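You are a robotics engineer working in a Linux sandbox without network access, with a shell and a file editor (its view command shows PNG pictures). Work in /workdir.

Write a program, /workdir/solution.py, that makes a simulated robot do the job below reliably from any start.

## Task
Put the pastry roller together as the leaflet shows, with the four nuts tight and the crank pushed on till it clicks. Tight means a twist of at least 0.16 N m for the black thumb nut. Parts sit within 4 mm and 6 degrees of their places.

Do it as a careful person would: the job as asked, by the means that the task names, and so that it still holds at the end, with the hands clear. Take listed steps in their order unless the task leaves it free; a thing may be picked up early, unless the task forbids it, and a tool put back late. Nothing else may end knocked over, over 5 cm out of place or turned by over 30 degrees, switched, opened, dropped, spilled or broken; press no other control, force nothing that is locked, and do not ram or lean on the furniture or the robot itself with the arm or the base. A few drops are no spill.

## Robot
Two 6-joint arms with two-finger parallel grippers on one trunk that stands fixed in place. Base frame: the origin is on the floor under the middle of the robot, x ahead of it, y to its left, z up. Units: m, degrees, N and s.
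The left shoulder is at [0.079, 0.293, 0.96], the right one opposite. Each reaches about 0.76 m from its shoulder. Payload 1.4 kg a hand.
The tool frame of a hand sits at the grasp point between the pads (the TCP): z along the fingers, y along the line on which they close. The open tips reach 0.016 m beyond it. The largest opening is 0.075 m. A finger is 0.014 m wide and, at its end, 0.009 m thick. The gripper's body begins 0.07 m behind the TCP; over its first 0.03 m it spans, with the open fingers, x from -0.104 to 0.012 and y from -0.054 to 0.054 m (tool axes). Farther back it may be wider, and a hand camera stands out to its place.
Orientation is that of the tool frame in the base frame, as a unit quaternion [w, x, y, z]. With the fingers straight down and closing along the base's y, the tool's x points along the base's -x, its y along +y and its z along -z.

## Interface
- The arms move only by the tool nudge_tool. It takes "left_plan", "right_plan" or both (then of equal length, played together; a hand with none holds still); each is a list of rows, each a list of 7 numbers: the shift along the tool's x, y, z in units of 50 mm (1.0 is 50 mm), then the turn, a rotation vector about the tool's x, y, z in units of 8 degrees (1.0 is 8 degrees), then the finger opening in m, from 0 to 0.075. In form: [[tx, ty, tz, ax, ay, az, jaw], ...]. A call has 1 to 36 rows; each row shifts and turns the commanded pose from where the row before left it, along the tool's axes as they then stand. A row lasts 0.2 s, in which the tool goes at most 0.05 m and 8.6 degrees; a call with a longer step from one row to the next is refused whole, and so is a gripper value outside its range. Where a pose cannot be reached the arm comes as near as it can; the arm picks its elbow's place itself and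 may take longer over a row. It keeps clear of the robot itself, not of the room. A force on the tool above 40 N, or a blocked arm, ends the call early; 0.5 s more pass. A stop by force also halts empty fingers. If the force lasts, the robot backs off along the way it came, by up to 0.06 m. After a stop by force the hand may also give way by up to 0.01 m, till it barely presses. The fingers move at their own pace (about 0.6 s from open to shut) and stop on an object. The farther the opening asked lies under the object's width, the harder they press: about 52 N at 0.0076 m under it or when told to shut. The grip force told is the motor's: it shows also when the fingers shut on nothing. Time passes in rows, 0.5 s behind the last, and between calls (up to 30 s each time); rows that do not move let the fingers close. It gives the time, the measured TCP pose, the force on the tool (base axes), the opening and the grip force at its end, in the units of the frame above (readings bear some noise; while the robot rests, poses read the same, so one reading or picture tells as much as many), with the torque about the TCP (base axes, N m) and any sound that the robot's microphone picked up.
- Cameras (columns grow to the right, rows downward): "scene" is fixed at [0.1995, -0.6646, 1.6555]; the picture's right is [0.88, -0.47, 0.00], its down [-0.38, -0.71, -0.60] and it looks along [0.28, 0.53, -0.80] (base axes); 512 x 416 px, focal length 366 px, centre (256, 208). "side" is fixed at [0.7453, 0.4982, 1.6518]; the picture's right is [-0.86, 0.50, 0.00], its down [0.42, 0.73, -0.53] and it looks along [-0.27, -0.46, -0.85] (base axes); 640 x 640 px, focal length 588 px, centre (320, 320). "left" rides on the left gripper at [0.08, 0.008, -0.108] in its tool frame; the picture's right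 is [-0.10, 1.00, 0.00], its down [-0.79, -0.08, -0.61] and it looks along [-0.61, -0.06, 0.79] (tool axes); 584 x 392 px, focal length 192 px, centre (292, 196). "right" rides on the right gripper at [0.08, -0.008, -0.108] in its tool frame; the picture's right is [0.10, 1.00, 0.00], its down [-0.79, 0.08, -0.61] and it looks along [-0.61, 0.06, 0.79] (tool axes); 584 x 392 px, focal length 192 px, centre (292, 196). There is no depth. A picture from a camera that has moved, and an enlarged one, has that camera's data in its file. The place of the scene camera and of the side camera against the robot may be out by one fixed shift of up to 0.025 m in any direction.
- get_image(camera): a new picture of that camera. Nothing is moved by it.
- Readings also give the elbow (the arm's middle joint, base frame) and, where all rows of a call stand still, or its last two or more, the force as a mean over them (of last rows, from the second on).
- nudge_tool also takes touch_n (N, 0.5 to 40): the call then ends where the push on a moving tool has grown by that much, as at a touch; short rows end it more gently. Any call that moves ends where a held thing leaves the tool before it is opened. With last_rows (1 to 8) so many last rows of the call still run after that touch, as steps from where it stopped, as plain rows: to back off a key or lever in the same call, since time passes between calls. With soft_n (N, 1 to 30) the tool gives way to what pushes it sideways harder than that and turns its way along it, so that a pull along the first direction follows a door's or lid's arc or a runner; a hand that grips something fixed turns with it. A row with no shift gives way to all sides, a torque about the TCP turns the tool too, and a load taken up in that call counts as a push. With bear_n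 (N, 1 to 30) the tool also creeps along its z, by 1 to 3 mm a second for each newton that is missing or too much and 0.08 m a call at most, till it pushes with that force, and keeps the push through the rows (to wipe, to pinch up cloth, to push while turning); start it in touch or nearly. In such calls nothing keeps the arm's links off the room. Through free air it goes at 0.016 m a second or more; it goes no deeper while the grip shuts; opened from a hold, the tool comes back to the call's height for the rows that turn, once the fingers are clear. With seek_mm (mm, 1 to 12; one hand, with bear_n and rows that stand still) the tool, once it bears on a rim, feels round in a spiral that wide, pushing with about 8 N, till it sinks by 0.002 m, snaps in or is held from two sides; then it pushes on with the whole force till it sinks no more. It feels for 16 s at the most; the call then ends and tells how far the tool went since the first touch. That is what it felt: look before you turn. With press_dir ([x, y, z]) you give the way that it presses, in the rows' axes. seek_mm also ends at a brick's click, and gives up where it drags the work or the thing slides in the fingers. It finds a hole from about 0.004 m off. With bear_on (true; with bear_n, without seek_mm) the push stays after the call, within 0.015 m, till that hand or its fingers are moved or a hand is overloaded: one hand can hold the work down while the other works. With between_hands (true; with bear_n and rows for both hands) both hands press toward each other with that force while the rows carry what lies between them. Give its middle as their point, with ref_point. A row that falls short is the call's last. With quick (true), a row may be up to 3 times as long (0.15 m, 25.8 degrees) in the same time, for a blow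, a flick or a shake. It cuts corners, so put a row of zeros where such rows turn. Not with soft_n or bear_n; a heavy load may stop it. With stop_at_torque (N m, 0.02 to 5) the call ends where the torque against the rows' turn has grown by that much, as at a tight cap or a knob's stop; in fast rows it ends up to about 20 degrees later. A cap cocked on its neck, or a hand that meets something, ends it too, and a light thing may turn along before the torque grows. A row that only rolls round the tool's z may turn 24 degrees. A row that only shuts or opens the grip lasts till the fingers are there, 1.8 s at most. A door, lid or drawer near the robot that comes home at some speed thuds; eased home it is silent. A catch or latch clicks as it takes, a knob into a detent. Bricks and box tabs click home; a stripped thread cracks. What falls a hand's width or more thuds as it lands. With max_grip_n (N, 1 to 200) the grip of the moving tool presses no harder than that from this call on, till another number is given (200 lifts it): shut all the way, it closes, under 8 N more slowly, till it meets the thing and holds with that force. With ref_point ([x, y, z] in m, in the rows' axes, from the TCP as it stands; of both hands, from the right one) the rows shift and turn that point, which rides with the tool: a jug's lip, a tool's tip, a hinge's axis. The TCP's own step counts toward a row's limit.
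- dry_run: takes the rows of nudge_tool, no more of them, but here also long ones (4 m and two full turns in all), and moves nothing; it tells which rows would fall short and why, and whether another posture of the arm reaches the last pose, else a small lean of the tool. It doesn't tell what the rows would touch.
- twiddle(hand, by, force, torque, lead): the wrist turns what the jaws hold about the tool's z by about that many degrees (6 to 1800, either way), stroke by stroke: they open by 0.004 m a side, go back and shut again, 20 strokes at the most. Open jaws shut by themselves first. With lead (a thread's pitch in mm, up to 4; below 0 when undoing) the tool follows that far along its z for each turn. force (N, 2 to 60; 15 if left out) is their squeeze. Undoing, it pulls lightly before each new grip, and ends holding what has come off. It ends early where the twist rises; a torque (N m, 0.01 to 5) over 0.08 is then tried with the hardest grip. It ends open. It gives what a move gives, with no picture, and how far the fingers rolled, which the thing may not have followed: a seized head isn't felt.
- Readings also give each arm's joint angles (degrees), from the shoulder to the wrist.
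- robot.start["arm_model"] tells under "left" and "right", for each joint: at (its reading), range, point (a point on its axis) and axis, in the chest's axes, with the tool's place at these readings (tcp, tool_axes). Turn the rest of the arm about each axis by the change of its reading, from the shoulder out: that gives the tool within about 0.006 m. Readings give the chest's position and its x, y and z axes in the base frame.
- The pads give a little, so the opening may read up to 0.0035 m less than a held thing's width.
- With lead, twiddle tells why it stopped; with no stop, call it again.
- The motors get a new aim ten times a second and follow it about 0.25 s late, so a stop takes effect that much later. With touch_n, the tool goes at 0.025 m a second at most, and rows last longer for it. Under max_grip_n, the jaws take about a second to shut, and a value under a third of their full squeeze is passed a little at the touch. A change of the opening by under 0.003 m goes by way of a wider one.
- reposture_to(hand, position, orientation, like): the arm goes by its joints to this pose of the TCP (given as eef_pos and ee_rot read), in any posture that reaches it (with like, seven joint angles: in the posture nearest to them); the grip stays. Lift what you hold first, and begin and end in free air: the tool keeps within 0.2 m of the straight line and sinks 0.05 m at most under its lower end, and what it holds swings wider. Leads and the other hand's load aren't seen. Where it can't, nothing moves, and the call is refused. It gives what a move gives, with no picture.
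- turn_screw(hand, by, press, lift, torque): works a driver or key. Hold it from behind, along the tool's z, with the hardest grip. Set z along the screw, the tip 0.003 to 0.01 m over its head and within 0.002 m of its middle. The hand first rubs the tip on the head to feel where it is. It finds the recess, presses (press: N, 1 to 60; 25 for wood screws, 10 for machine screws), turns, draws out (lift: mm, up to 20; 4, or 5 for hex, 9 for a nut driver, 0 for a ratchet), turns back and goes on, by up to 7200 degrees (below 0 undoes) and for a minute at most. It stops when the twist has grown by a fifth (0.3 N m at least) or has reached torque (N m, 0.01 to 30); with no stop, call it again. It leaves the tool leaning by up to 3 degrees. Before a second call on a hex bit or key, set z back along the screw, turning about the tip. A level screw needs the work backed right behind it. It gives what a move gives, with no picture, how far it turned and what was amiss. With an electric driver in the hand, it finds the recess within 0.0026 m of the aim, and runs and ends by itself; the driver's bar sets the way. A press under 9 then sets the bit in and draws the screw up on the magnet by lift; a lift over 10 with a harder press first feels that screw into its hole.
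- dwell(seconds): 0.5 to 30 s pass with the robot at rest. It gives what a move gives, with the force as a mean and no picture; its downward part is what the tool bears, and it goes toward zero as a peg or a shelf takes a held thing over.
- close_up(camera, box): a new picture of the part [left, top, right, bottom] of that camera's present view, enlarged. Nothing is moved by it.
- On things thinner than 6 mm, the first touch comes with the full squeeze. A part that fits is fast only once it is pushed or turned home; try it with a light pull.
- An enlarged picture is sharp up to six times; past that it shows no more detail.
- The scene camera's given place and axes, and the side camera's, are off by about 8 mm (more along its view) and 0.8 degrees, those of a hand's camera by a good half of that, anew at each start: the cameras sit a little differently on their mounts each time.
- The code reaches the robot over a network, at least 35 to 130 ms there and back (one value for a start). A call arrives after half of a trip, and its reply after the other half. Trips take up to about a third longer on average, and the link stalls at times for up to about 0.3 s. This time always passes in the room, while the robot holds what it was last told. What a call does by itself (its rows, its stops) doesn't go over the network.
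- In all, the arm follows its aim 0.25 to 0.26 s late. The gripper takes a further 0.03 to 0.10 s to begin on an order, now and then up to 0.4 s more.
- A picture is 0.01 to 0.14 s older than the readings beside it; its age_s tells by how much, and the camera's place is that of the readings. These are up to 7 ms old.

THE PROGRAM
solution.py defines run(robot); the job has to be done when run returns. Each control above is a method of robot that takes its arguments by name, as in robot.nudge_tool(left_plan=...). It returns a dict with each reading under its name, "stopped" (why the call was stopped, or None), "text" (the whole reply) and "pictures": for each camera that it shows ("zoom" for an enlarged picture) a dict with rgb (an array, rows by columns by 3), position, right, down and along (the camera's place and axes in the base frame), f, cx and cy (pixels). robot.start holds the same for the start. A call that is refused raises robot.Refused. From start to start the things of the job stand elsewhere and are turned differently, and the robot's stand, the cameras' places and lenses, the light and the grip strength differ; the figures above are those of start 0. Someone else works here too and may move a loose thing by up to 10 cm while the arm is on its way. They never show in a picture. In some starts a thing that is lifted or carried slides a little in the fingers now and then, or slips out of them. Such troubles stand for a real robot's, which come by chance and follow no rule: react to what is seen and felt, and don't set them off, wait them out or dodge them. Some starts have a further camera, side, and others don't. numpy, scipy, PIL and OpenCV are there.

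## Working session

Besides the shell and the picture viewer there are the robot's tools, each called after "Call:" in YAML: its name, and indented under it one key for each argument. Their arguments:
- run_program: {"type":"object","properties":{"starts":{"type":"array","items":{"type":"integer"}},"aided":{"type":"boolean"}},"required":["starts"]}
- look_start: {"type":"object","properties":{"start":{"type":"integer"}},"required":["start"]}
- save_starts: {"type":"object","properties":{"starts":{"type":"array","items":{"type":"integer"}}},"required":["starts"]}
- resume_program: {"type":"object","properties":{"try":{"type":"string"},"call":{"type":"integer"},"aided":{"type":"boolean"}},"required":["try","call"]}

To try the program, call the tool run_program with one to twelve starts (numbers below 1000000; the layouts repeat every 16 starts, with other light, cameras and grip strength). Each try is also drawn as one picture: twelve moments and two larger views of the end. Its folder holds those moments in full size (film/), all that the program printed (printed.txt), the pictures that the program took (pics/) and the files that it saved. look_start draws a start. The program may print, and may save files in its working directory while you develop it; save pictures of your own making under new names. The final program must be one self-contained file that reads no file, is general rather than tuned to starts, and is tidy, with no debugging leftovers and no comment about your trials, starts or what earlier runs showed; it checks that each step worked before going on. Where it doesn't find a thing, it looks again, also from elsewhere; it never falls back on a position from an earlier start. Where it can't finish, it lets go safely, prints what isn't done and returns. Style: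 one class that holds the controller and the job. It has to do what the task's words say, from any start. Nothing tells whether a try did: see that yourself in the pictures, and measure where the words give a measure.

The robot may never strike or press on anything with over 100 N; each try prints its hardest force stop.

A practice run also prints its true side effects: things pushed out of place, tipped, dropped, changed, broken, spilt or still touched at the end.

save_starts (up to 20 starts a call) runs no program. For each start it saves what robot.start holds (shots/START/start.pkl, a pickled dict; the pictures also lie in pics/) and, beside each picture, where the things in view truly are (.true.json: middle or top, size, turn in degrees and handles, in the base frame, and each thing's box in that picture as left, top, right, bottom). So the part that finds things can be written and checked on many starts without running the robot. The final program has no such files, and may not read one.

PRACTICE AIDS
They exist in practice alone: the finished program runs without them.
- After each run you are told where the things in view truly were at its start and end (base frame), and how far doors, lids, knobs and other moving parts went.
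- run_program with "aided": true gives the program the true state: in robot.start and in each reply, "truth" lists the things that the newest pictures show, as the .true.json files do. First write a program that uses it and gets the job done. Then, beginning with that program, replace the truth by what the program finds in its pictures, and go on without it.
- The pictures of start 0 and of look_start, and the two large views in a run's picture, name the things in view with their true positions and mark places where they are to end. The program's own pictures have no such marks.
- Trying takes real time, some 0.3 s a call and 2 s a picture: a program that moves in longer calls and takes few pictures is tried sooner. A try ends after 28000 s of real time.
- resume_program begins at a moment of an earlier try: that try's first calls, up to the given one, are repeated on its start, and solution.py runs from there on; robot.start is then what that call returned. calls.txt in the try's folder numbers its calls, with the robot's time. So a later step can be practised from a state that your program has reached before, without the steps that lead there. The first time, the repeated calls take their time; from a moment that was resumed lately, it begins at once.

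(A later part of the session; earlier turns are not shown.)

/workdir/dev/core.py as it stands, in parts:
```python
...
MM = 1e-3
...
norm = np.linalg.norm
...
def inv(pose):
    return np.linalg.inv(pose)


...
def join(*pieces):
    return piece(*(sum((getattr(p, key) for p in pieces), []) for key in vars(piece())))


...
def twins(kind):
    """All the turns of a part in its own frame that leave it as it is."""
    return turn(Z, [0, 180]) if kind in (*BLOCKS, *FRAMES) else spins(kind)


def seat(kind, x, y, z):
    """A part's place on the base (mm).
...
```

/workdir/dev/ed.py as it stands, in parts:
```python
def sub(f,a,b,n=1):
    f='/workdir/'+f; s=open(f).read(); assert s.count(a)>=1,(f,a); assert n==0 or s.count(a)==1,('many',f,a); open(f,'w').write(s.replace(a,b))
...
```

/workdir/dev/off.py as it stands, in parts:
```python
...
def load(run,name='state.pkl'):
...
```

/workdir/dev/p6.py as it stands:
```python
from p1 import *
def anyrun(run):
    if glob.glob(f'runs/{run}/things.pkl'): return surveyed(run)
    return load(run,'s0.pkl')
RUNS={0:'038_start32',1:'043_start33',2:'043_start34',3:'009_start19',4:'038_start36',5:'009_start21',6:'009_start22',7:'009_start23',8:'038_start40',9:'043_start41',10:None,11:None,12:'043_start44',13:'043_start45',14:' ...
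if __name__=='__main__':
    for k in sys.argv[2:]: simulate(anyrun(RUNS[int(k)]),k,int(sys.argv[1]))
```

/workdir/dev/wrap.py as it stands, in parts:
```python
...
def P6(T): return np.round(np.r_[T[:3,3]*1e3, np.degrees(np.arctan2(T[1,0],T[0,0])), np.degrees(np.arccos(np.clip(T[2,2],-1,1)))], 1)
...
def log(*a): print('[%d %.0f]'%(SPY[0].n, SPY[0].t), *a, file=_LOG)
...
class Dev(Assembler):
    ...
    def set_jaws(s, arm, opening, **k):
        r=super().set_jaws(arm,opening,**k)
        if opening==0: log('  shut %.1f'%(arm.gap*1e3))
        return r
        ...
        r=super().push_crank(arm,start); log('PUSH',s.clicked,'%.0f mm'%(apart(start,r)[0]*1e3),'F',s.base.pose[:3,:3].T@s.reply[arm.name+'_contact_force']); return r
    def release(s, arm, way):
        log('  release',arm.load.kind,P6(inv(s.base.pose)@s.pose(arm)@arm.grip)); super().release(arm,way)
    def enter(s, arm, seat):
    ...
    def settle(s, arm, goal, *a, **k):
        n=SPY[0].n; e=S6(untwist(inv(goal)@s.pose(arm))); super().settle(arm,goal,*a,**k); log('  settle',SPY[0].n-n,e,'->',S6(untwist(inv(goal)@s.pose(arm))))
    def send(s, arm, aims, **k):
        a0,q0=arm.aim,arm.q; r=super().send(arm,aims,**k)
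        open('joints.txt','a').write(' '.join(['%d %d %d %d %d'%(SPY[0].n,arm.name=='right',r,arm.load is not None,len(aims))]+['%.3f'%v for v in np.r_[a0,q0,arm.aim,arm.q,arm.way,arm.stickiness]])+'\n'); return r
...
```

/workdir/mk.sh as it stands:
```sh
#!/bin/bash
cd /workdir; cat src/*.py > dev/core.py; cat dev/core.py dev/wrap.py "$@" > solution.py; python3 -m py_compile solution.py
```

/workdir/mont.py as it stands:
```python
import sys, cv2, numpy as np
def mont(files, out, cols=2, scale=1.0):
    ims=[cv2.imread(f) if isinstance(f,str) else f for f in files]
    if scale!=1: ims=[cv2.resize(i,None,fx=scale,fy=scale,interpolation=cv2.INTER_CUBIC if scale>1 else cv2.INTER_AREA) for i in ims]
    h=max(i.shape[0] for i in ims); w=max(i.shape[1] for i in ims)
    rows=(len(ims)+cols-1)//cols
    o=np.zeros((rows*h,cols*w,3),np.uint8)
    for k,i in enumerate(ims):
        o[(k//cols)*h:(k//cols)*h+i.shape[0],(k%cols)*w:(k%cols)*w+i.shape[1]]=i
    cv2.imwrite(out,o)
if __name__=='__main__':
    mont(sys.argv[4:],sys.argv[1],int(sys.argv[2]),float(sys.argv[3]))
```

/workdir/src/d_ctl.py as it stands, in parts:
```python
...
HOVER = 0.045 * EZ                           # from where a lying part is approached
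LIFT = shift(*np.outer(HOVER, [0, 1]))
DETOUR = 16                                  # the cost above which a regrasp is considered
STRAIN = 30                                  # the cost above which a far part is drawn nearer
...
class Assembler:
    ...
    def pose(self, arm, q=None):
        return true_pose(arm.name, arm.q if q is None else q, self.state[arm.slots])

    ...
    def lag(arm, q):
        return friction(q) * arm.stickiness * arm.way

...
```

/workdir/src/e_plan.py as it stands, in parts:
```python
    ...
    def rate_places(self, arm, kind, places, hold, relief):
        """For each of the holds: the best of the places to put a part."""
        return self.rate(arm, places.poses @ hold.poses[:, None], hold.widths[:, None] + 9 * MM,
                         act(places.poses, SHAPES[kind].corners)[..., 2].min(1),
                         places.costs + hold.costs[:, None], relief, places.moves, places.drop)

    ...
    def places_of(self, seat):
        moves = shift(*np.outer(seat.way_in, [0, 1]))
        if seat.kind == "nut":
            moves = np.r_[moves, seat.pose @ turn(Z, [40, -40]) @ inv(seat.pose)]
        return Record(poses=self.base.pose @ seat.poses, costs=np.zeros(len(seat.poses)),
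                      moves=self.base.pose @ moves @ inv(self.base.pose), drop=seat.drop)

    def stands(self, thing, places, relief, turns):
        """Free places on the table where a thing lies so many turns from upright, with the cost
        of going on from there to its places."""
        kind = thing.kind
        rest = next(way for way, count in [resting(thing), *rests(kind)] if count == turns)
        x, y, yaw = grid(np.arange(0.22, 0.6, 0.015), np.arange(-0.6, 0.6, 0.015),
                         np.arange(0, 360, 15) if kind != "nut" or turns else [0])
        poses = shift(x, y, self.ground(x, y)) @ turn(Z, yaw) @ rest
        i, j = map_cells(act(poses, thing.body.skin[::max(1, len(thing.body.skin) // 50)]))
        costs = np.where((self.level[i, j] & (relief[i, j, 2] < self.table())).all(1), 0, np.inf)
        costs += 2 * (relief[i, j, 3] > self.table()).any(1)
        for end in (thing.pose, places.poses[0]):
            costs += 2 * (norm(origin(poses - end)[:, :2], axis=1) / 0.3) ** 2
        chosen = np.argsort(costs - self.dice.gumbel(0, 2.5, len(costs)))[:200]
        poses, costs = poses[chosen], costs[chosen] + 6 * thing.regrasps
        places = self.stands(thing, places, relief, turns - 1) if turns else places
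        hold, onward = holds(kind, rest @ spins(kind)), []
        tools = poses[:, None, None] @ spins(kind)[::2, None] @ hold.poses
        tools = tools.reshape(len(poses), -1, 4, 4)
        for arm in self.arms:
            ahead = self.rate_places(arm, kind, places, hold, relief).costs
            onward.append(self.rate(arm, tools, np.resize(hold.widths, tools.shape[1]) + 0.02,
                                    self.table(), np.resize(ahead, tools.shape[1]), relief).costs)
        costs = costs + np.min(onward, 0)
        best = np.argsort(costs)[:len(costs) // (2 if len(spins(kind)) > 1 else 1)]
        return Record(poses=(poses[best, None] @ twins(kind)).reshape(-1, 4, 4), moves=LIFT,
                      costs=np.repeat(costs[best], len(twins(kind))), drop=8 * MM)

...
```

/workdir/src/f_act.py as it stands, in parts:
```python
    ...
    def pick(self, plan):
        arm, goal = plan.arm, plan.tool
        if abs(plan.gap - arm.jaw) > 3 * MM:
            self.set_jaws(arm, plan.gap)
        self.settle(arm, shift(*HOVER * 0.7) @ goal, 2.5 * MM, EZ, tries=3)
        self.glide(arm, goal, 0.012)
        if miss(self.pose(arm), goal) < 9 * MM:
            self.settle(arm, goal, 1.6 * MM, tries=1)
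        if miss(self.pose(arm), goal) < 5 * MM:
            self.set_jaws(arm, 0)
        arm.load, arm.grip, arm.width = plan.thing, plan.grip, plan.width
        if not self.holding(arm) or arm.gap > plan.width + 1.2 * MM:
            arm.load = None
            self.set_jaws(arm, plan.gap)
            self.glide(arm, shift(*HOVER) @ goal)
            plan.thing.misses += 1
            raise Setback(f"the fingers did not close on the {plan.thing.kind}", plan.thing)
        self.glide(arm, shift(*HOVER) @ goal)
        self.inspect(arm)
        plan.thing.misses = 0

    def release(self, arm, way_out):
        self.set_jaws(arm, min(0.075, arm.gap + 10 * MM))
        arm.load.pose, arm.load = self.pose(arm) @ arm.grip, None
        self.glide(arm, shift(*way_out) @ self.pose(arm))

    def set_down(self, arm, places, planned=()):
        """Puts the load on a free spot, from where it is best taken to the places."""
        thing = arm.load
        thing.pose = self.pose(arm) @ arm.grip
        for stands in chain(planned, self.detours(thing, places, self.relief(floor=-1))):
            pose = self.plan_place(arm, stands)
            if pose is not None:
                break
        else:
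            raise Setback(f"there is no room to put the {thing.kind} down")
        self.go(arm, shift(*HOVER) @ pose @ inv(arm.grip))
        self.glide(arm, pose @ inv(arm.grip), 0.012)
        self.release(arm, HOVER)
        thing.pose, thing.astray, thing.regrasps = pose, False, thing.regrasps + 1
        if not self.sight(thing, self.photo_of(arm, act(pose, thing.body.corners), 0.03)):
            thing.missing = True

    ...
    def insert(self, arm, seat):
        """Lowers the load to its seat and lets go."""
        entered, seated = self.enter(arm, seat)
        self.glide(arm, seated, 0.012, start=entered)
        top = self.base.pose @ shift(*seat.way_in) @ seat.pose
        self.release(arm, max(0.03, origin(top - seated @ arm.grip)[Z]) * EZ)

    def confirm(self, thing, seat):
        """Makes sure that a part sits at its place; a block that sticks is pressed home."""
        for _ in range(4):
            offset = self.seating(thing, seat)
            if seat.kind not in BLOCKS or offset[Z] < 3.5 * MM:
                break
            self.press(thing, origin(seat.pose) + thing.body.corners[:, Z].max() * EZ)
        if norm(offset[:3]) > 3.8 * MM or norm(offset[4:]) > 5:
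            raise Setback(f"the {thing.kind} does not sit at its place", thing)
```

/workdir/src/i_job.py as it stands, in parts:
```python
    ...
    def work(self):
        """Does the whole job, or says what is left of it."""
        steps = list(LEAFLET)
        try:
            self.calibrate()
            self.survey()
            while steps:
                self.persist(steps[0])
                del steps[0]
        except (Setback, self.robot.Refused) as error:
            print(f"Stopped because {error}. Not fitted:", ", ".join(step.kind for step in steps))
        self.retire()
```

```bash
cd /workdir && python3 - <<'EOF'
import sys; sys.path.insert(0,'dev')
from ed import *
f='src/f_act.py'
sub(f,'''            self.settle(arm, goal, 1.6 * MM, tries=1)
''','''            self.settle(arm, goal, 1.6 * MM, tries=1)
            self.settle(arm, goal, 3.5 * MM, tries=2)
''')
sub(f,'''    def release(self, arm, way_out):
        self.set_jaws(arm, min(0.075, arm.gap + 10 * MM))
''','''    def release(self, arm, way_out, room=SEAT_ROOM):
        """Lets go; a heavy load's weight is handed over first, so that the arm does not spring."""
        if "roller" in arm.load.kind:
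            self.send(arm, np.linspace(arm.aim, arm.q + self.lag(arm, arm.q), 5))
        self.set_jaws(arm, min(0.075, arm.gap + room))
''')
sub(f,'''        self.release(arm, HOVER)
        thing.pose, thing.astray''','''        self.release(arm, HOVER, stands.room)
        thing.pose, thing.astray''')
sub(f,'''        if norm(offset[:3]) > 3.8 * MM or norm(offset[4:]) > 5:''','''        if norm(offset[:3] * [1, 1, 0.7]) > 3.8 * MM or norm(offset[3:]) > 5:''')
f='src/e_plan.py'
sub(f,"hold.widths[:, None] + 9 * MM,","hold.widths[:, None] + places.room,")
sub(f,"moves=self.base.pose @ moves @ inv(self.base.pose), drop=seat.drop)","moves=self.base.pose @ moves @ inv(self.base.pose), drop=seat.drop,\n                      room=SEAT_ROOM)")
sub(f,"costs=np.repeat(costs[best], len(twins(kind))), drop=8 * MM)","costs=np.repeat(costs[best], len(twins(kind))), drop=8 * MM,\n                      room=STAND_ROOM)")
f='src/d_ctl.py'
sub(f,"DETOUR = 16 ","SEAT_ROOM, STAND_ROOM = 10 * MM, 20 * MM     # how far the fingers open to let go\nDETOUR = 16 ")
sub('dev/wrap.py','''    def release(s, arm, way):
        log('  release',arm.load.kind,P6(inv(s.base.pose)@s.pose(arm)@arm.grip)); super().release(arm,way)''','''    def release(s, arm, *a):
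        log('  release',arm.load.kind,P6(inv(s.base.pose)@s.pose(arm)@arm.grip)); super().release(arm,*a)''')
f='src/i_job.py'
sub(f,'''        except (Setback, self.robot.Refused) as error:
            print(f"Stopped because {error}. Not fitted:", ", ".join(step.kind for step in steps))
''','''        except (Setback, self.robot.Refused) as error:
            print(f"Stopped because {error}. Not done:", ", ".join(step.kind for step in steps))
''')
EOF
./mk.sh dev/r6.py; export OMP_NUM_THREADS=1; (timeout 500 python3 dev/p6.py 0 0 9 > /tmp/pa.txt 2>&1 & timeout 500 python3 dev/p6.py 0 8 13 > /tmp/pb.txt 2>&1; wait; cat /tmp/pa.txt /tmp/pb.txt); rm -rf runs/045_*/pics; grep -h "SEATED.*roller" runs/04[35]*/log.txt | head -5
```

```text
0 96s base [ 415.9 -152.   172.6] rise: L11/s0/t30/w22 t30 | rise: R15/s23/t25/w22 t22 | lowe: L9/s0/t23/w22 t23 | lowe: L24/s0/t30/w22 R8/s0/t23/w22 t23 | long: R24/s0/t22/w39 L7/s0/t30/w39 t33 | midd: L6/s0/t31/w22 t30 | midd: R20/s30/t52/w22 t52 | shor: R20/s0/t0/w39 R5/s0/t24/w39 t23 | cap: L10/s0/t30/w22 t30 | cap: L18/s0/t0/w22 R9/s0/t23/w22 t23 | nut: R8/s0/t22/w28 t23 210 l102@30 r210@0 | nut: L8/s0/t22/w28 t23 138 l144@20 r210@0 | nut: R9/s0/t30/w28 t30 195 l0@0 r210@0 | nut: L10/s0/t0/w28 R6/s0/t15/w28 t15 210 l0@0 r210@10 | pan: R3/s0/t1/w3 t0 | feed: R4/s0/t31/w54 t30 | cran: R15/s0/t28/w20 R6/s0/t17/w51 t15
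9 66s base [ 359.6 -251.2   92.9] rise: R8/s0/t1/w22 t0 | rise: L13/s0/t0/w22 R8/s0/t0/w22 t0 | lowe: R5/s0/t8/w22 t8 | lowe: R5/s0/t16/w22 t15 | long: R1/s0/t14/w39 t15 | midd: R2/s0/t1/w22 t0 | midd: L7/s0/t1/w22 R2/s0/t0/w22 t0 | shor: R0/s0/t0/w39 t0 | cap: R7/s0/t7/w22 t7 | cap: R10/s0/t23/w22 t23 | nut: R3/s0/t0/w28 t0 210 l102@30 r210@0 | nut: R3/s0/t0/w28 t0 210 l48@30 r210@0 | nut: R11/s0/t7/w28 t7 210 l0@0 r210@0 | nut: R13/s0/t45/w28 t45 186 l0@0 r210@0 | pan: R3/s0/t2/w3 t0 | feed: R3/s0/t16/w54 t15 | cran: R18/s0/t3/w20 L9/s0/t5/w51 t8
8 82s base [ 364.1 -265.6   87.2] rise: R8/s0/t0/w22 t0 | rise: R13/s8/t8/w22 t0 | lowe: R4/s0/t1/w22 t0 | lowe: R5/s0/t0/w22 t0 | long: R1/s0/t14/w39 t15 | midd: R11/s0/t52/w22 t52 | midd: R15/s15/t45/w22 t45 | shor: R0/s0/t0/w39 t0 | cap: L8/s0/t8/w22 R5/s0/t0/w22 t0 | cap: L10/s0/t1/w22 R5/s0/t0/w22 t0 | nut: R3/s0/t0/w28 t0 210 l63@30 r210@0 | nut: R3/s0/t0/w28 t0 210 l0@0 r210@0 | nut: R4/s0/t8/w28 t7 210 l0@0 r210@0 | nut: R10/s0/t37/w28 t38 198 l0@0 r210@0 | pan: R4/s0/t8/w3 t7 | feed: R3/s0/t15/w54 t15 | cran: R36/s0/t12/w20 L21/s0/t32/w51 t38
13 62s base [ 418.9 -181.7   27.9] rise: L12/s0/t53/w22 t52 | rise: L15/s15/t37/w22 t38 | lowe: R4/s0/t1/w22 t0 | lowe: R5/s0/t8/w22 t8 | long: R1/s0/t15/w39 t15 | midd: R8/s0/t38/w22 t38 | midd: L8/s0/t38/w22 t38 | shor: R0/s0/t0/w39 t0 | cap: R9/s0/t16/w22 t15 | cap: R20/s15/t45/w22 t45 | nut: R7/s0/t0/w28 t0 210 l0@0 r210@0 | nut: R12/s0/t37/w28 t38 183 l0@0 r210@10 | nut: L11/s0/t38/w28 t38 102 l72@30 r210@0 | nut: L8/s0/t0/w28 R3/s0/t0/w28 t0 210 l0@0 r210@0 | pan: R3/s0/t2/w3 t0 | feed: R3/s0/t20/w54 t23 | cran: R15/s0/t20/w51 t8
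[196 262] SEATED long roller [-0.1 -0.2  0.4  0.   1.1  0.1] merits [0.55]
[269 352] SEATED short roller [-0.8  1.   1.4 -0.  -0.9  0. ] merits [0.59]
[213 347] SEATED long roller [ 0.2  0.7  2.5  0.  -0.3  0.5] merits [0.55]
[279 432] SEATED short roller [-1.3 -0.5  2.4  0.   0.5  0.2] merits [0.6]
[214 340] SEATED long roller [ 0.9 -0.1  1.2 -0.  -0.8  0.3] merits [0.53]
```

Call:
run_program:
  starts: [64,77,73,66,72,58,59]

```text
start 64: the program ran to its end; ended at 1922 s after 875 calls; force stops 0; side effects: none; picture: runs/046_start64/film.png
truly, at the start (base frame, m): pastry roller base middle [0.421, -0.153, 0.812], turned 173.0 degrees; riser block middle [0.386, 0.248, 0.764], turned -156.0 degrees; riser block middle [0.637, -0.156, 0.76], turned -153.0 degrees; lower bearing middle [0.551, 0.212, 0.754], turned 45.0 degrees; lower bearing middle [0.66, 0.385, 0.75], turned 43.0 degrees; middle bearing middle [0.537, 0.397, 0.76], turned -85.0 degrees; middle bearing middle [0.707, -0.054, 0.76], turned -21.0 degrees; bearing cap middle [0.483, 0.141, 0.754], turned -173.0 degrees; bearing cap middle [0.504, 0.277, 0.754], turned 86.0 degrees; long drive roller middle [0.396, -0.491, 0.767], turned -171.0 degrees; short top roller middle [0.469, -0.47, 0.767], turned -171.0 degrees; feed table middle [0.628, -0.262, 0.787], turned 175.0 degrees; flour pan middle [0.538, -0.405, 0.757], turned -81.0 degrees; black thumb nut middle [0.385, 0.366, 0.749], turned 37.0 degrees; black thumb nut middle [0.572, -0.043, 0.749], turned -73.0 degrees; black thumb nut middle [0.454, 0.056, 0.753], turned 50.0 degrees
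truly, at the end (base frame, m): pastry roller base middle [0.421, -0.153, 0.812], turned 173.0 degrees; riser block middle [0.351, -0.144, 0.776], turned 172.0 degrees; riser block middle [0.49, -0.161, 0.776], turned -7.0 degrees; lower bearing middle [0.351, -0.144, 0.806], turned -8.0 degrees; lower bearing middle [0.49, -0.161, 0.806], turned 173.0 degrees; middle bearing middle [0.351, -0.144, 0.836], turned 173.0 degrees; middle bearing middle [0.49, -0.161, 0.836], turned -8.0 degrees; bearing cap middle [0.351, -0.144, 0.866], turned 173.0 degrees; bearing cap middle [0.491, -0.161, 0.866], turned 173.0 degrees; long drive roller middle [0.42, -0.153, 0.816], turned 83.0 degrees; short top roller middle [0.428, -0.154, 0.856], turned -97.0 degrees; feed table middle [0.43, -0.076, 0.803], turned 173.0 degrees; flour pan middle [0.411, -0.229, 0.769], turned -7.0 degrees; black thumb nut middle [0.493, -0.134, 0.885], turned -45.0 degrees; black thumb nut middle [0.487, -0.189, 0.885], turned 20.0 degrees; black thumb nut middle [0.348, -0.172, 0.885], turned 87.0 degrees

start 77: the program ran to its end; ended at 1919 s after 900 calls; force stops 0; side effects: none; picture: runs/046_start77/film.png
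truly, at the start (base frame, m): pastry roller base middle [0.417, -0.18, 0.812], turned 28.0 degrees; riser block middle [0.391, 0.168, 0.764], turned 124.0 degrees; riser block middle [0.564, 0.33, 0.76], turned 9.0 degrees; lower bearing middle [0.396, 0.047, 0.754], turned -141.0 degrees; lower bearing middle [0.292, 0.11, 0.754], turned 14.0 degrees; middle bearing middle [0.492, 0.108, 0.764], turned 173.0 degrees; middle bearing middle [0.502, 0.205, 0.764], turned -90.0 degrees; bearing cap middle [0.61, -0.224, 0.75], turned 168.0 degrees; bearing cap middle [0.599, -0.025, 0.75], turned -175.0 degrees; long drive roller middle [0.274, -0.523, 0.767], turned -179.0 degrees; short top roller middle [0.349, -0.513, 0.767], turned -179.0 degrees; feed table middle [0.552, -0.4, 0.789], turned 28.0 degrees; flour pan middle [0.427, -0.457, 0.757], turned -89.0 degrees; black thumb nut middle [0.351, 0.302, 0.749], turned 10.0 degrees; black thumb nut middle [0.233, -0.142, 0.749], turned -140.0 degrees; black thumb nut middle [0.259, 0.292, 0.749], turned -103.0 degrees
truly, at the end (base frame, m): pastry roller base middle [0.417, -0.18, 0.812], turned 28.0 degrees; riser block middle [0.479, -0.147, 0.776], turned 28.0 degrees; riser block middle [0.356, -0.212, 0.776], turned 28.0 degrees; lower bearing middle [0.479, -0.147, 0.806], turned -151.0 degrees; lower bearing middle [0.356, -0.213, 0.806], turned -152.0 degrees; middle bearing middle [0.48, -0.147, 0.836], turned 28.0 degrees; middle bearing middle [0.356, -0.213, 0.836], turned -152.0 degrees; bearing cap middle [0.48, -0.147, 0.866], turned 28.0 degrees; bearing cap middle [0.356, -0.213, 0.866], turned 28.0 degrees; long drive roller middle [0.418, -0.18, 0.816], turned -62.0 degrees; short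 top roller middle [0.413, -0.182, 0.856], turned -62.0 degrees; feed table middle [0.454, -0.247, 0.803], turned 28.0 degrees; flour pan middle [0.379, -0.111, 0.769], turned 28.0 degrees; black thumb nut middle [0.369, -0.238, 0.885], turned 53.0 degrees; black thumb nut middle [0.466, -0.122, 0.885], turned -54.0 degrees; black thumb nut middle [0.343, -0.188, 0.885], turned 71.0 degrees
[403] the nut is not where it was
[619] the nut does not catch the thread

start 73: the program ran to its end; ended at 1774 s after 815 calls; force stops 0; side effects: none; picture: runs/046_start73/film.png
truly, at the start (base frame, m): pastry roller base middle [0.363, -0.249, 0.812], turned 93.0 degrees; riser block middle [0.309, 0.235, 0.764], turned 89.0 degrees; riser block middle [0.361, 0.025, 0.764], turned 134.0 degrees; lower bearing middle [0.34, 0.085, 0.754], turned -90.0 degrees; lower bearing middle [0.286, 0.15, 0.754], turned 117.0 degrees; middle bearing middle [0.362, -0.075, 0.76], turned -137.0 degrees; middle bearing middle [0.229, 0.321, 0.76], turned 156.0 degrees; bearing cap middle [0.472, 0.087, 0.754], turned -25.0 degrees; bearing cap middle [0.554, -0.115, 0.75], turned 179.0 degrees; long drive roller middle [0.236, -0.517, 0.767], turned 180.0 degrees; short top roller middle [0.311, -0.508, 0.767], turned 180.0 degrees; feed table middle [0.44, -0.422, 0.791], turned -11.0 degrees; flour pan middle [0.544, -0.307, 0.753], turned 78.0 degrees; black thumb nut middle [0.274, 0.005, 0.753], turned -102.0 degrees; black thumb nut middle [0.196, -0.198, 0.749], turned -149.0 degrees; black thumb nut middle [0.461, 0.21, 0.753], turned -135.0 degrees
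truly, at the end (base frame, m): pastry roller base middle [0.363, -0.249, 0.812], turned 93.0 degrees; riser block middle [0.367, -0.318, 0.776], turned -86.0 degrees; riser block middle [0.358, -0.179, 0.776], turned 93.0 degrees; lower bearing middle [0.358, -0.179, 0.806], turned -87.0 degrees; lower bearing middle [0.367, -0.318, 0.806], turned 94.0 degrees; middle bearing middle [0.358, -0.178, 0.836], turned 94.0 degrees; middle bearing middle [0.367, -0.318, 0.836], turned 94.0 degrees; bearing cap middle [0.366, -0.318, 0.866], turned -87.0 degrees; bearing cap middle [0.358, -0.178, 0.866], turned -86.0 degrees; long drive roller middle [0.361, -0.246, 0.816], turned 4.0 degrees; short top roller middle [0.363, -0.254, 0.856], turned 4.0 degrees; feed table middle [0.438, -0.424, 0.791], turned -12.0 degrees; flour pan middle [0.544, -0.307, 0.753], turned 78.0 degrees; black thumb nut middle [0.386, -0.177, 0.885], turned -47.0 degrees; black thumb nut middle [0.196, -0.198, 0.749], turned -149.0 degrees; black thumb nut middle [0.429, -0.356, 0.749], turned 165.0 degrees
[535] the nut is not on the base
[583] the fingers did not close on the nut
[695] no grasp for the nut is within reach
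[797] no grasp for the nut is within reach
[810] no grasp for the nut is within reach
Stopped because the nut is not where it was. Not done: nut, nut, nut, nut, pan, feed table, crank

start 66: the program ran to its end; ended at 1693 s after 817 calls; force stops 0; side effects: none; picture: runs/046_start66/film.png
truly, at the start (base frame, m): pastry roller base middle [0.425, -0.124, 0.812], turned -76.0 degrees; riser block middle [0.348, 0.301, 0.764], turned -172.0 degrees; riser block middle [0.45, 0.438, 0.76], turned 98.0 degrees; lower bearing middle [0.5, 0.191, 0.754], turned 117.0 degrees; lower bearing middle [0.44, 0.245, 0.754], turned -90.0 degrees; middle bearing middle [0.435, 0.044, 0.76], turned -98.0 degrees; middle bearing middle [0.629, 0.359, 0.76], turned 72.0 degrees; bearing cap middle [0.611, -0.061, 0.75], turned -157.0 degrees; bearing cap middle [0.561, 0.031, 0.75], turned 88.0 degrees; long drive roller middle [0.336, -0.417, 0.767], turned 180.0 degrees; short top roller middle [0.411, -0.408, 0.767], turned 180.0 degrees; feed table middle [0.596, -0.36, 0.789], turned 149.0 degrees; flour pan middle [0.49, -0.355, 0.757], turned -90.0 degrees; black thumb nut middle [0.574, 0.251, 0.753], turned 53.0 degrees; black thumb nut middle [0.353, 0.184, 0.753], turned -81.0 degrees; black thumb nut middle [0.285, 0.041, 0.749], turned 14.0 degrees
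truly, at the end (base frame, m): pastry roller base middle [0.424, -0.124, 0.812], turned -76.0 degrees; riser block middle [0.441, -0.193, 0.776], turned 104.0 degrees; riser block middle [0.409, -0.057, 0.776], turned 104.0 degrees; lower bearing middle [0.441, -0.193, 0.806], turned 104.0 degrees; lower bearing middle [0.408, -0.056, 0.806], turned 104.0 degrees; middle bearing middle [0.441, -0.193, 0.836], turned -77.0 degrees; middle bearing middle [0.407, -0.056, 0.836], turned 103.0 degrees; bearing cap middle [0.408, -0.056, 0.866], turned -76.0 degrees; bearing cap middle [0.44, -0.193, 0.866], turned 103.0 degrees; long drive roller middle [0.425, -0.124, 0.816], turned -166.0 degrees; short top roller middle [0.423, -0.119, 0.856], turned -166.0 degrees; feed table middle [0.351, -0.143, 0.803], turned -76.0 degrees; flour pan middle [0.501, -0.107, 0.769], turned 104.0 degrees; black thumb nut middle [0.435, -0.05, 0.885], turned 112.0 degrees; black thumb nut middle [0.414, -0.199, 0.885], turned 14.0 degrees; black thumb nut middle [0.468, -0.186, 0.885], turned 61.0 degrees

start 72: the program ran to its end; ended at 1875 s after 835 calls; force stops 0; side effects: none; picture: runs/046_start72/film.png
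truly, at the start (base frame, m): pastry roller base middle [0.367, -0.261, 0.812], turned 88.0 degrees; riser block middle [0.302, 0.17, 0.764], turned -110.0 degrees; riser block middle [0.357, -0.014, 0.764], turned 66.0 degrees; lower bearing middle [0.39, 0.035, 0.754], turned -90.0 degrees; lower bearing middle [0.448, -0.115, 0.75], turned -77.0 degrees; middle bearing middle [0.594, 0.099, 0.76], turned 160.0 degrees; middle bearing middle [0.612, -0.004, 0.76], turned 166.0 degrees; bearing cap middle [0.501, 0.121, 0.754], turned 31.0 degrees; bearing cap middle [0.41, 0.271, 0.75], turned 81.0 degrees; long drive roller middle [0.286, -0.567, 0.767], turned 180.0 degrees; short top roller middle [0.361, -0.558, 0.767], turned 180.0 degrees; feed table middle [0.491, -0.518, 0.791], turned 21.0 degrees; flour pan middle [0.601, -0.323, 0.753], turned 96.0 degrees; black thumb nut middle [0.271, 0.272, 0.749], turned 170.0 degrees; black thumb nut middle [0.361, 0.103, 0.753], turned 180.0 degrees; black thumb nut middle [0.257, 0.061, 0.753], turned -10.0 degrees
truly, at the end (base frame, m): pastry roller base middle [0.367, -0.261, 0.812], turned 88.0 degrees; riser block middle [0.364, -0.33, 0.776], turned 88.0 degrees; riser block middle [0.369, -0.192, 0.776], turned 88.0 degrees; lower bearing middle [0.363, -0.33, 0.806], turned -93.0 degrees; lower bearing middle [0.37, -0.192, 0.806], turned -92.0 degrees; middle bearing middle [0.364, -0.331, 0.836], turned 88.0 degrees; middle bearing middle [0.37, -0.191, 0.836], turned 88.0 degrees; bearing cap middle [0.37, -0.192, 0.866], turned -92.0 degrees; bearing cap middle [0.364, -0.33, 0.866], turned 88.0 degrees; long drive roller middle [0.366, -0.258, 0.816], turned -2.0 degrees; short top roller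 middle [0.366, -0.267, 0.856], turned -3.0 degrees; feed table middle [0.444, -0.264, 0.803], turned 88.0 degrees; flour pan middle [0.289, -0.257, 0.769], turned 87.0 degrees; black thumb nut middle [0.392, -0.332, 0.885], turned -171.0 degrees; black thumb nut middle [0.336, -0.33, 0.885], turned 176.0 degrees; black thumb nut middle [0.397, -0.192, 0.885], turned 122.0 degrees
[489] the nut is not tight
[765] no grasp for the crank is within reach
[779] no grasp for the crank is within reach
[792] no grasp for the crank is within reach
[805] no grasp for the crank is within reach
[819] no grasp for the crank is within reach
Stopped because no grasp for the crank is within reach. Not done: crank

start 58: the program ran to its end; ended at 1218 s after 657 calls; force stops 0; side effects: none; picture: runs/046_start58/film.png
truly, at the start (base frame, m): pastry roller base middle [0.51, -0.082, 0.812], turned -105.0 degrees; riser block middle [0.267, 0.033, 0.76], turned -161.0 degrees; riser block middle [0.39, 0.175, 0.764], turned -90.0 degrees; lower bearing middle [0.515, 0.225, 0.754], turned 68.0 degrees; lower bearing middle [0.376, 0.337, 0.754], turned -104.0 degrees; middle bearing middle [0.433, 0.083, 0.76], turned -76.0 degrees; middle bearing middle [0.496, 0.318, 0.764], turned -176.0 degrees; bearing cap middle [0.502, 0.175, 0.754], turned -90.0 degrees; bearing cap middle [0.576, 0.081, 0.75], turned 77.0 degrees; long drive roller middle [0.286, -0.367, 0.767], turned 180.0 degrees; short top roller middle [0.361, -0.358, 0.767], turned 180.0 degrees; feed table middle [0.582, -0.268, 0.789], turned 14.0 degrees; flour pan middle [0.44, -0.305, 0.757], turned -90.0 degrees; black thumb nut middle [0.237, 0.432, 0.749], turned 2.0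 degrees; black thumb nut middle [0.296, 0.331, 0.753], turned -135.0 degrees; black thumb nut middle [0.298, -0.048, 0.749], turned -128.0 degrees
truly, at the end (base frame, m): pastry roller base middle [0.51, -0.082, 0.812], turned -105.0 degrees; riser block middle [0.493, -0.15, 0.776], turned 74.0 degrees; riser block middle [0.528, -0.015, 0.776], turned -105.0 degrees; lower bearing middle [0.528, -0.014, 0.806], turned 75.0 degrees; lower bearing middle [0.493, -0.15, 0.806], turned 74.0 degrees; middle bearing middle [0.493, -0.151, 0.836], turned -105.0 degrees; middle bearing middle [0.528, -0.014, 0.836], turned -105.0 degrees; bearing cap middle [0.493, -0.15, 0.866], turned 74.0 degrees; bearing cap middle [0.527, -0.015, 0.866], turned 75.0 degrees; long drive roller middle [0.511, -0.082, 0.816], turned -15.0 degrees; short top roller middle [0.512, -0.074, 0.856], turned 166.0 degrees; feed table middle [0.582, -0.268, 0.789], turned 14.0 degrees; flour pan middle [0.44, -0.305, 0.757], turned -90.0 degrees; black thumb nut middle [0.555, -0.022, 0.893], turned -179.0 degrees; black thumb nut middle [0.465, -0.143, 0.885], turned 96.0 degrees; black thumb nut middle [0.519, -0.157, 0.888], turned 24.0 degrees
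[191] the lower bearing does not go in
[614] the base is not where it was
[623] the base is not where it was
[631] the base is not where it was
[639] the base is not where it was
[647] the base is not where it was
Stopped because the base is not where it was. Not done: nut, nut, nut, nut, pan, feed table, crank

start 59: the program ran to its end; ended at 1565 s after 723 calls; force stops 0; side effects: none; picture: runs/046_start59/film.png
truly, at the start (base frame, m): pastry roller base middle [0.419, 0.081, 0.812], turned -82.0 degrees; riser block middle [0.418, 0.595, 0.76], turned 83.0 degrees; riser block middle [0.57, 0.368, 0.764], turned 52.0 degrees; lower bearing middle [0.598, 0.611, 0.75], turned -124.0 degrees; lower bearing middle [0.438, 0.424, 0.754], turned -93.0 degrees; middle bearing middle [0.644, 0.231, 0.76], turned -64.0 degrees; middle bearing middle [0.552, 0.505, 0.764], turned -90.0 degrees; bearing cap middle [0.673, 0.358, 0.75], turned 130.0 degrees; bearing cap middle [0.633, 0.131, 0.75], turned 39.0 degrees; long drive roller middle [0.336, -0.217, 0.767], turned 180.0 degrees; short top roller middle [0.411, -0.208, 0.767], turned 180.0 degrees; feed table middle [0.621, 0.009, 0.787], turned 116.0 degrees; flour pan middle [0.491, -0.174, 0.757], turned 105.0 degrees; black thumb nut middle [0.416, 0.479, 0.753], turned 109.0 degrees; black thumb nut middle [0.473, 0.504, 0.753], turned 125.0 degrees; black thumb nut middle [0.355, 0.458, 0.753], turned -8.0 degrees
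truly, at the end (base frame, m): pastry roller base middle [0.419, 0.081, 0.812], turned -82.0 degrees; riser block middle [0.409, 0.15, 0.776], turned 98.0 degrees; riser block middle [0.428, 0.012, 0.776], turned 98.0 degrees; lower bearing middle [0.409, 0.15, 0.806], turned -82.0 degrees; lower bearing middle [0.427, 0.011, 0.806], turned -82.0 degrees; middle bearing middle [0.409, 0.151, 0.836], turned -83.0 degrees; middle bearing middle [0.427, 0.011, 0.836], turned -82.0 degrees; bearing cap middle [0.41, 0.151, 0.866], turned 96.0 degrees; bearing cap middle [0.427, 0.012, 0.866], turned 98.0 degrees; long drive roller middle [0.418, 0.08, 0.816], turned 7.0 degrees; short top roller middle [0.418, 0.089, 0.856], turned -173.0 degrees; feed table middle [0.621, 0.009, 0.787], turned 116.0 degrees; flour pan middle [0.49, -0.174, 0.757], turned 105.0 degrees; black thumb nut middle [0.4, 0.008, 0.885], turned 172.0 degrees; black thumb nut middle [0.456, 0.015, 0.885], turned 147.0 degrees; black thumb nut middle [0.437, 0.154, 0.885], turned 50.0 degrees
[578] the nut is not tight
[716] the arm did not get to where it had to go
[717] the arm did not get to where it had to go
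[718] the arm did not get to where it had to go
[719] the arm did not get to where it had to go
[720] the arm did not get to where it had to go
Stopped because the arm did not get to where it had to go. Not done: pan, feed table, crank
```

```bash
cd /workdir && dev/L 046_start73 505 600 "base (left|right)|search|stroke|shut 2[67]" | cut -c1-150 | grep -v "settle 0"
```

```text
[508 1031] SEATED nut [-1.1 -0.2 1.3 0.6 -0.4 0. ] merits [0.54 0.65]
[508 1031] DUMP 12
[508 1031] STEP 12 nut
[511 1040] sight nut pic 511 merit 0.73 score 0.73 share 1.00 moved [-5.4 -0.8 4.7 0.3 -0.1 0. ] 
[511 1040] PICK nut right cost 13.2 skew 0 gap 48 tool [458.3 201.1 770.8 -119.9 134.7] grip [-3.2 -5.5 23.4]
[513 1043] glide True off [-2.6 -2.7 -6.9 -0.1 0.7 0.1] F [0.7, 2.9, 0.5]
[514 1044] settle 2 [-10.1 1.1 -4.8 -0.4 -0.4 -0. ] -> [-2.8 -0.8 -3. 0.1 0.3 0.1]
[518 1048] inspect nut pic 518 merit 0.91 score 0.91 share 1.00 gap 26.1 moved [-2.7 0.1 -2.3 -0.1 -0.6 0.1] 
[520 1054] inspect nut pic 520 merit 0.88 score 0.88 share 1.00 gap 26.1 moved [0.2 -0.1 -0.3 -0. -0.2 0. ] 
[522 1056] settle 1 [-5.4 -5.4 -11.3 0.1 0.8 -0.6] -> [0.4 -0.2 -0.5 0.1 0.1 0.4]
[523 1056] inspect nut pic 523 merit 0.86 score 0.86 share 1.00 gap 26.1 moved [-0.1 -0. 0.1 -0. -0.2 0. ] 
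[525 1058] glide True off [0.4 1. 7.1 -0. -0.7 -0. ] F [1.4, -2.9, 7.1]
[528 1068] release nut [-71.3 30.9 144.2 113.8 0.6]
[529 1069] NOTE heard thud
[535 1078] SETBACK the nut is not on the base
[573 1150] REFIND nut [331.8 -324.8 883.1 -153.2 0.7] -> [430.2 -361.5 739.2 0. 3.4] 
[573 1150] STEP 12 nut
[576 1177] sight nut pic 576 merit 0.59 score 0.74 share 0.14 moved [-3.4 0.5 1.4 0. -0. 0. ] FAILED
[578 1179] sight nut pic 578 merit 0.51 score 0.78 share 1.00 moved [-3.1 -1.1 2.2 -0. -0.3 0. ] 
[579 1182] PICK nut right cost 12.6 skew 0 gap 48 tool [193.8 -200.5 763.9 -165. 172.8] grip [1.1 0.3 22.9]
[580 1184] settle 1 [-3.1 1.7 -13.3 -0.1 0.3 -0.3] -> [-0.8 0.2 1.2 0.3 -0.1 0.1]
[581 1185] glide True off [7.1 5. 4.6 -0.6 -2.2 -0.6] F [-0.3, 0.5, 3.3]
[583 1187] glide True off [-6.6 -5.2 -3.6 0.4 2.2 0.6] F [-1.2, 0.2, 0.0]
[583 1187] SETBACK the fingers did not close on the nut
```

```bash
cd /workdir && dev/L 046_start58 575 635 "search|stroke|shut 2[67]" | cut -c1-160 | grep -v "settle"; echo; dev/L 046_start59 700 723 "search|shut 2[67]" | cut -c1-200 | grep -v "settle"
```

```text
[579 1088] STOPPED nudge_tool stopped in row 15 (right hand): the torque grew by the amount asked; the commanded pose is now the measured one
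[587 1096] base right pic 587 score 0.54 share 0.60 innov [2. -0.1 -1.8 -0.3 -0.2 -0.1] -> [504.55 -88.09 745.6 -105.44] 
[587 1096] SEATED nut [-0.1 -0.6 0.8 -0.4 -0.5 -0. ] merits [0.62 0.6 ]
[587 1096] DUMP 12
[587 1096] STEP 12 nut
[591 1109] sight nut pic 591 merit 0.76 score 0.80 share 1.00 moved [10.9 -3.5 0.5 -0.5 -0. -0. ] 
[591 1109] PICK nut left cost 15.9 skew 0 gap 48 tool [241.1 421.6 767. -75.1 135.4] grip [1.6 -6.1 23.4]
[594 1114] shut 25.9
[596 1115] inspect nut pic 596 merit 0.89 score 0.89 share 1.00 gap 25.9 moved [-0.2 -0.3 1.4 -0.1 -0.2 0.1] 
[598 1122] inspect nut pic 598 merit 0.88 score 0.88 share 1.00 gap 25.9 moved [1.2 0.1 1.2 -0. 0.3 0. ] 
[599 1122] base left pic 599 score 0.51 share 0.16 innov [0.7 0.7 -0.6 -0. -0. -0.6] -> [505.06 -88.56 745.75 -105.69] 
[602 1124] inspect nut pic 602 merit 0.88 score 0.88 share 1.00 gap 25.9 moved [-0.1 0. 0.2 0. 0. -0. ] 
[603 1124] base left pic 603 score 0.51 share 0.17 innov [-1.7 -0.4 -0.8 -0.1 -0. -0.4] -> [504.98 -88.13 746.13 -105.81] 
[606 1126] inspect nut pic 606 merit 0.88 score 0.88 share 1.00 gap 25.9 moved [-0.1 -0. 0.1 -0. 0. 0. ] 
[607 1126] base left pic 607 score 0.49 share 0.17 innov [-0.2 0.7 1. 0. -0.2 -0.3] -> [505.12 -87.93 746.32 -105.93] 
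[608 1128] glide True off [-0.8 1.4 5.4 -0. -0.1 0.2] F [1.6, -2.6, 2.5]
[610 1137] glide True off [0.4 -0.2 -10.9 0.3 0.4 -0.4] F [-2.6, -0.1, -2.0]
[611 1138] release nut [-70.2 28.1 142.7 -75.3 0.2]
[613 1140] glide True off [-1.9 2. -13.4 1.1 1.4 -1.2] F [-2.6, 0.6, -0.2]
[614 1140] base left pic 614 score 0.11 share 0.57 innov [-1.7 0.5 0. 0.4 -0. 0.2] -> [505.12 -87.93 746.32 -105.93] FAILED
[614 1140] base left pic 614 score 0.12 share 0.57 innov [-3.2 2.7 -2.1 0.3 0.2 0.3] -> [505.12 -87.93 746.32 -105.93] FAILED
[614 1140] SETBACK the base is not where it was
[618 1150] base right pic 618 score 0.68 share 0.77 innov [0.8 0. -0.1 -0.3 0.1 1.1] -> [502.25 -85.61 746.4 -105.11] 
[618 1150] STEP 12 nut
[620 1154] base right pic 620 score 0.58 share 0.35 innov [0.4 -1.7 -1.5 -0.2 0.1 -0.7] -> [502.27 -86.06 746.13 -105.5 ] 
[620 1154] SEATED nut [-0.5 0.3 7.4 0.3 -0.7 0. ] merits [0.31 0.66]
[623 1159] base right pic 623 score 0.08 share 0.34 innov [-1.1 3.4 0.3 -0.1 0.1 0. ] -> [502.27 -86.06 746.13 -105.5 ] FAILED
[623 1159] base right pic 623 score 0.11 share 0.35 innov [-2.9 3.3 1.7 -0.1 0. -0.2] -> [502.27 -86.06 746.13 -105.5 ] FAILED
[623 1159] SETBACK the base is not where it was
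[626 1163] base right pic 626 score 0.67 share 0.76 innov [-3.8 -0.2 3. 0.1 0.3 0.7] -> [506.24 -87.4 746.43 -105.46] 
[626 1163] STEP 12 nut
[628 1168] base right pic 628 score 0.56 share 0.32 innov [-0.7 -5. -1.3 -0.2 0.1 -0.3] -> [504.45 -86.99 746.12 -105.62] 
[628 1168] SEATED nut [-0.6 0.3 7.3 -0.1 -0.5 -0. ] merits [0.32 0.67]
[631 1172] base right pic 631 score 0.20 share 0.37 innov [0. 0.7 -0.1 0.1 0. 0. ] -> [504.45 -86.99 746.12 -105.62] FAILED
[631 1172] base right pic 631 score 0.20 share 0.37 innov [0. 0.7 -0.1 0.1 0. 0. ] -> [504.45 -86.99 746.12 -105.62] FAILED
[631 1172] SETBACK the base is not where it was
[634 1176] base right pic 634 score 0.68 share 0.76 innov [3.7 -0.5 3.3 0.1 0.3 -4. ] -> [506.2 -87.7 746.44 -105.49] 
[634 1176] STEP 12 nut

[700 1455] glide True off [-0.2 -0.5 -5. 2.5 -1.1 0.1] F [4.5, -2.5, 0.7]
[701 1455] base left pic 701 score 0.59 share 0.60 innov [0. -1.1 0.6 -0.1 -0.1 -0.1] -> [419.11 82.41 740.78 -82.85] 
[701 1455] SEATED nut [0.3 -0.2 0.6 -0.7 -0. -0. ] merits [0.63 0.62]
[701 1455] DUMP 111
[701 1455] STEP 112 nut
[702 1455] base left pic 702 score 0.59 share 0.60 innov [-0.2 -1.3 -0.2 -0.2 -0.1 -0.1] -> [418.98 82.52 740.68 -82.87] 
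[702 1455] SEATED nut [-0.1 0.1 0.8 0.4 0.1 -0. ] merits [0.67 0.71]
[705 1461] base left pic 705 score 0.50 share 0.40 innov [-0.2 1.6 -0.8 0. -0.1 0.2] -> [419.22 82.8 740.68 -82.83] 
[709 1466] STOPPED nudge_tool stopped in row 3 (left hand): the torque grew by the amount asked; the commanded pose is now the measured one
[712 1469] stroke 70 (9, True) T [0.02, -0.36, 0.47] F [-3.4, -0.9, 0.3] gap 26.6
[715 1471] base left pic 715 score 0.52 share 0.42 innov [0.2 -0. -0.3 -0.2 -0.1 0.1] -> [419.32 82.9 740.67 -82.78] 
[715 1471] SEATED nut [0.7 0.3 1.1 -0.2 -0.4 -0. ] merits [0.56 0.59]
[715 1471] DUMP 113
[715 1471] STEP 16 pan
[716 1487] drive failed left [-13.8 30.2 77.4 73.6 2.3 -91.6] [-42.15 67.89 45.27 23.81 18.62 30.17]
[716 1487] SETBACK the arm did not get to where it had to go
[716 1487] STEP 16 pan
[717 1502] drive failed left [-13.8 30.1 77.4 73.6 2.3 -91.6] [-42.15 67.89 45.27 23.81 18.62 30.17]
[717 1502] SETBACK the arm did not get to where it had to go
[717 1502] STEP 16 pan
[718 1517] drive failed left [-13.8 30. 77.3 73.7 2.3 -91.6] [-42.15 67.89 45.27 23.81 18.62 30.17]
[718 1517] SETBACK the arm did not get to where it had to go
[718 1517] STEP 16 pan
[719 1533] drive failed left [-13.8 30. 77.3 73.7 2.3 -91.6] [-42.15 67.89 45.27 23.81 18.62 30.17]
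[719 1533] SETBACK the arm did not get to where it had to go
[719 1533] STEP 16 pan
[720 1546] drive failed left [-13.8 29.9 77.2 73.7 2.3 -91.6] [-42.15 67.89 45.27 23.81 18.62 30.17]
[720 1546] SETBACK the arm did not get to where it had to go
[720 1546] STEP 16 pan
[721 1561] drive failed left [-13.9 29.9 77.1 74.1 2.3 -91.6] [-42.15 67.89 45.27 23.81 18.62 30.17]
[723 1565] END cpu 309 mem 480
```

```bash
cd /workdir && python3 mont.py /tmp/m.jpg 3 0.75 runs/046_start58/o0614_base.jpg runs/046_start58/o0623_base.jpg runs/046_start58/o0631_base.jpg runs/046_start73/o0523_hand.jpg runs/046_start73/o0576_sight.jpg runs/046_start73/o0578_sight.jpg; dev/L 046_start58 635 660 "search|settle" | cut -c1-150; grep -n "base " runs/046_start58/log.txt | head -14 | cut -c1-150
```

```text
[636 1180] base right pic 636 score 0.56 share 0.36 innov [-0.6 -4.2 -0.7 -0.1 0.1 -0.3] -> [504.44 -86.65 746.32 -105.57] 
[636 1180] SEATED nut [-0.5 0.4 7.5 0.5 -0.5 -0. ] merits [0.3 0.67]
[639 1185] base right pic 639 score 0.21 share 0.34 innov [-1.6 3. 0.8 -0.3 0. -0.1] -> [504.44 -86.65 746.32 -105.57] FAILED
[639 1185] base right pic 639 score 0.20 share 0.34 innov [-1.5 3. 0.9 -0.3 0. -0.1] -> [504.44 -86.65 746.32 -105.57] FAILED
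[639 1185] SETBACK the base is not where it was
[642 1189] base right pic 642 score 0.68 share 0.77 innov [1.8 7.1 2.7 0.1 0.2 0.8] -> [505.97 -87.36 746.55 -105.33] 
[642 1189] STEP 12 nut
[644 1194] base right pic 644 score 0.54 share 0.35 innov [-0.6 -3.7 -1.2 -0.1 0.1 -0.4] -> [504.62 -86.75 746.32 -105.51] 
[644 1194] SEATED nut [-0.6 0.3 7.3 0.1 -0.4 -0. ] merits [0.32 0.68]
[647 1198] base right pic 647 score 0.20 share 0.35 innov [-0.1 0.3 -0.5 -0.4 0. -0.1] -> [504.62 -86.75 746.32 -105.51] FAILED
[647 1198] base right pic 647 score 0.20 share 0.35 innov [-0. 0.3 -0.4 -0.4 0. -0.1] -> [504.62 -86.75 746.32 -105.51] FAILED
[647 1198] SETBACK the base is not where it was
[650 1203] base right pic 650 score 0.67 share 0.75 innov [2.2 1.1 4.1 0.2 0.4 0.8] -> [507.26 -86.56 746.6 -105.28] 
[650 1203] STEP 12 nut
[652 1206] base right pic 652 score 0.56 share 0.36 innov [-0.2 -4.2 -0.6 -0.1 0.1 -0.4] -> [505.48 -85.88 746.46 -105.42] 
[652 1206] SEATED nut [-0.6 0.3 7.3 -0.1 -0.5 -0. ] merits [0.31 0.68]
[655 1211] base right pic 655 score 0.24 share 0.36 innov [-1.1 3.5 -0.3 0.4 0.1 -0.1] -> [505.48 -85.88 746.46 -105.42] FAILED
[655 1211] base right pic 655 score 0.24 share 0.36 innov [-1.1 3.5 -0.4 0.4 0.1 -0.1] -> [505.48 -85.88 746.46 -105.42] FAILED
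[657 1218] END cpu 279 mem 447
2:[9 13] base right pic 9 score 0.69 share 0.95 innov [-0.7 -1.7 13.1  3.   4.7  0.7] -> [ 495.18  -78.77  733.21 -104.88] 
3:[11 17] base right pic 11 score 0.70 share 0.91 innov [ 5.4 -2.6 -0.7 -0.3 -0.3 -0.3] -> [ 489.95  -83.53  745.66 -104.63] 
4:[13 21] base right pic 13 score 0.68 share 0.98 innov [-1.8  0.5  0.6  0.   0.2  0.2] -> [ 491.36  -83.53  743.31 -104.67] 
5:[15 24] base right pic 15 score 0.74 share 0.97 innov [-1.1 -1.   0.7 -0.   0.   0. ] -> [ 491.69  -82.96  743.77 -104.66] 
6:[17 27] base right pic 17 score 0.66 share 0.98 innov [-1.5 -2.4  0.2 -0.1  0.2  0.3] -> [ 491.31  -81.34  741.39 -104.41] 
8:[25 38] base left pic 25 score 0.66 share 1.00 innov [-16.6   2.1 -18.9  -4.4  -0.1   0.8] -> [ 505.59  -84.77  742.03 -105.06] 
9:[27 47] base left pic 27 score 0.67 share 0.94 innov [4.5 4.3 8.2 0.1 0.  0.1] -> [ 509.21  -86.7   741.95 -105.25] 
10:[29 49] base left pic 29 score 0.65 share 0.94 innov [ 2.9  4.1  4.1  0.6 -0.1 -0.2] -> [ 508.33  -85.3   742.74 -105.02] 
11:[31 54] base left pic 31 score 0.62 share 0.80 innov [ 2.8 -1.8  0.2 -0.2 -0.  -0. ] -> [ 508.31  -84.44  742.13 -104.89] 
12:[33 58] base left pic 33 score 0.65 share 0.89 innov [ 1.7 -0.1  1.2  0.2 -0.1  0.1] -> [ 508.1   -84.19  742.08 -104.77] 
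13:[33 58] base right pic 9 score 0.61 share 0.95 innov [-1.9  0.9  2.9  0.2  0.1 -0. ] -> [ 507.9   -83.21  744.01 -104.79] 
14:[33 58] base right pic 11 score 0.65 share 0.91 innov [ 2.8 -2.1 -3.  -0.3 -0.2 -0.2] -> [ 506.6   -80.81  746.54 -104.24] 
15:[33 58] base right pic 13 score 0.65 share 0.98 innov [-1.   1.9  0.9  0.2  0.4 -0.1] -> [ 507.69  -81.73  743.45 -104.59] 
16:[33 58] base right pic 15 score 0.71 share 0.97 innov [-0.8  1.8  1.5  0.1  0.   0. ] -> [ 507.49  -82.59  745.03 -104.65] 
```

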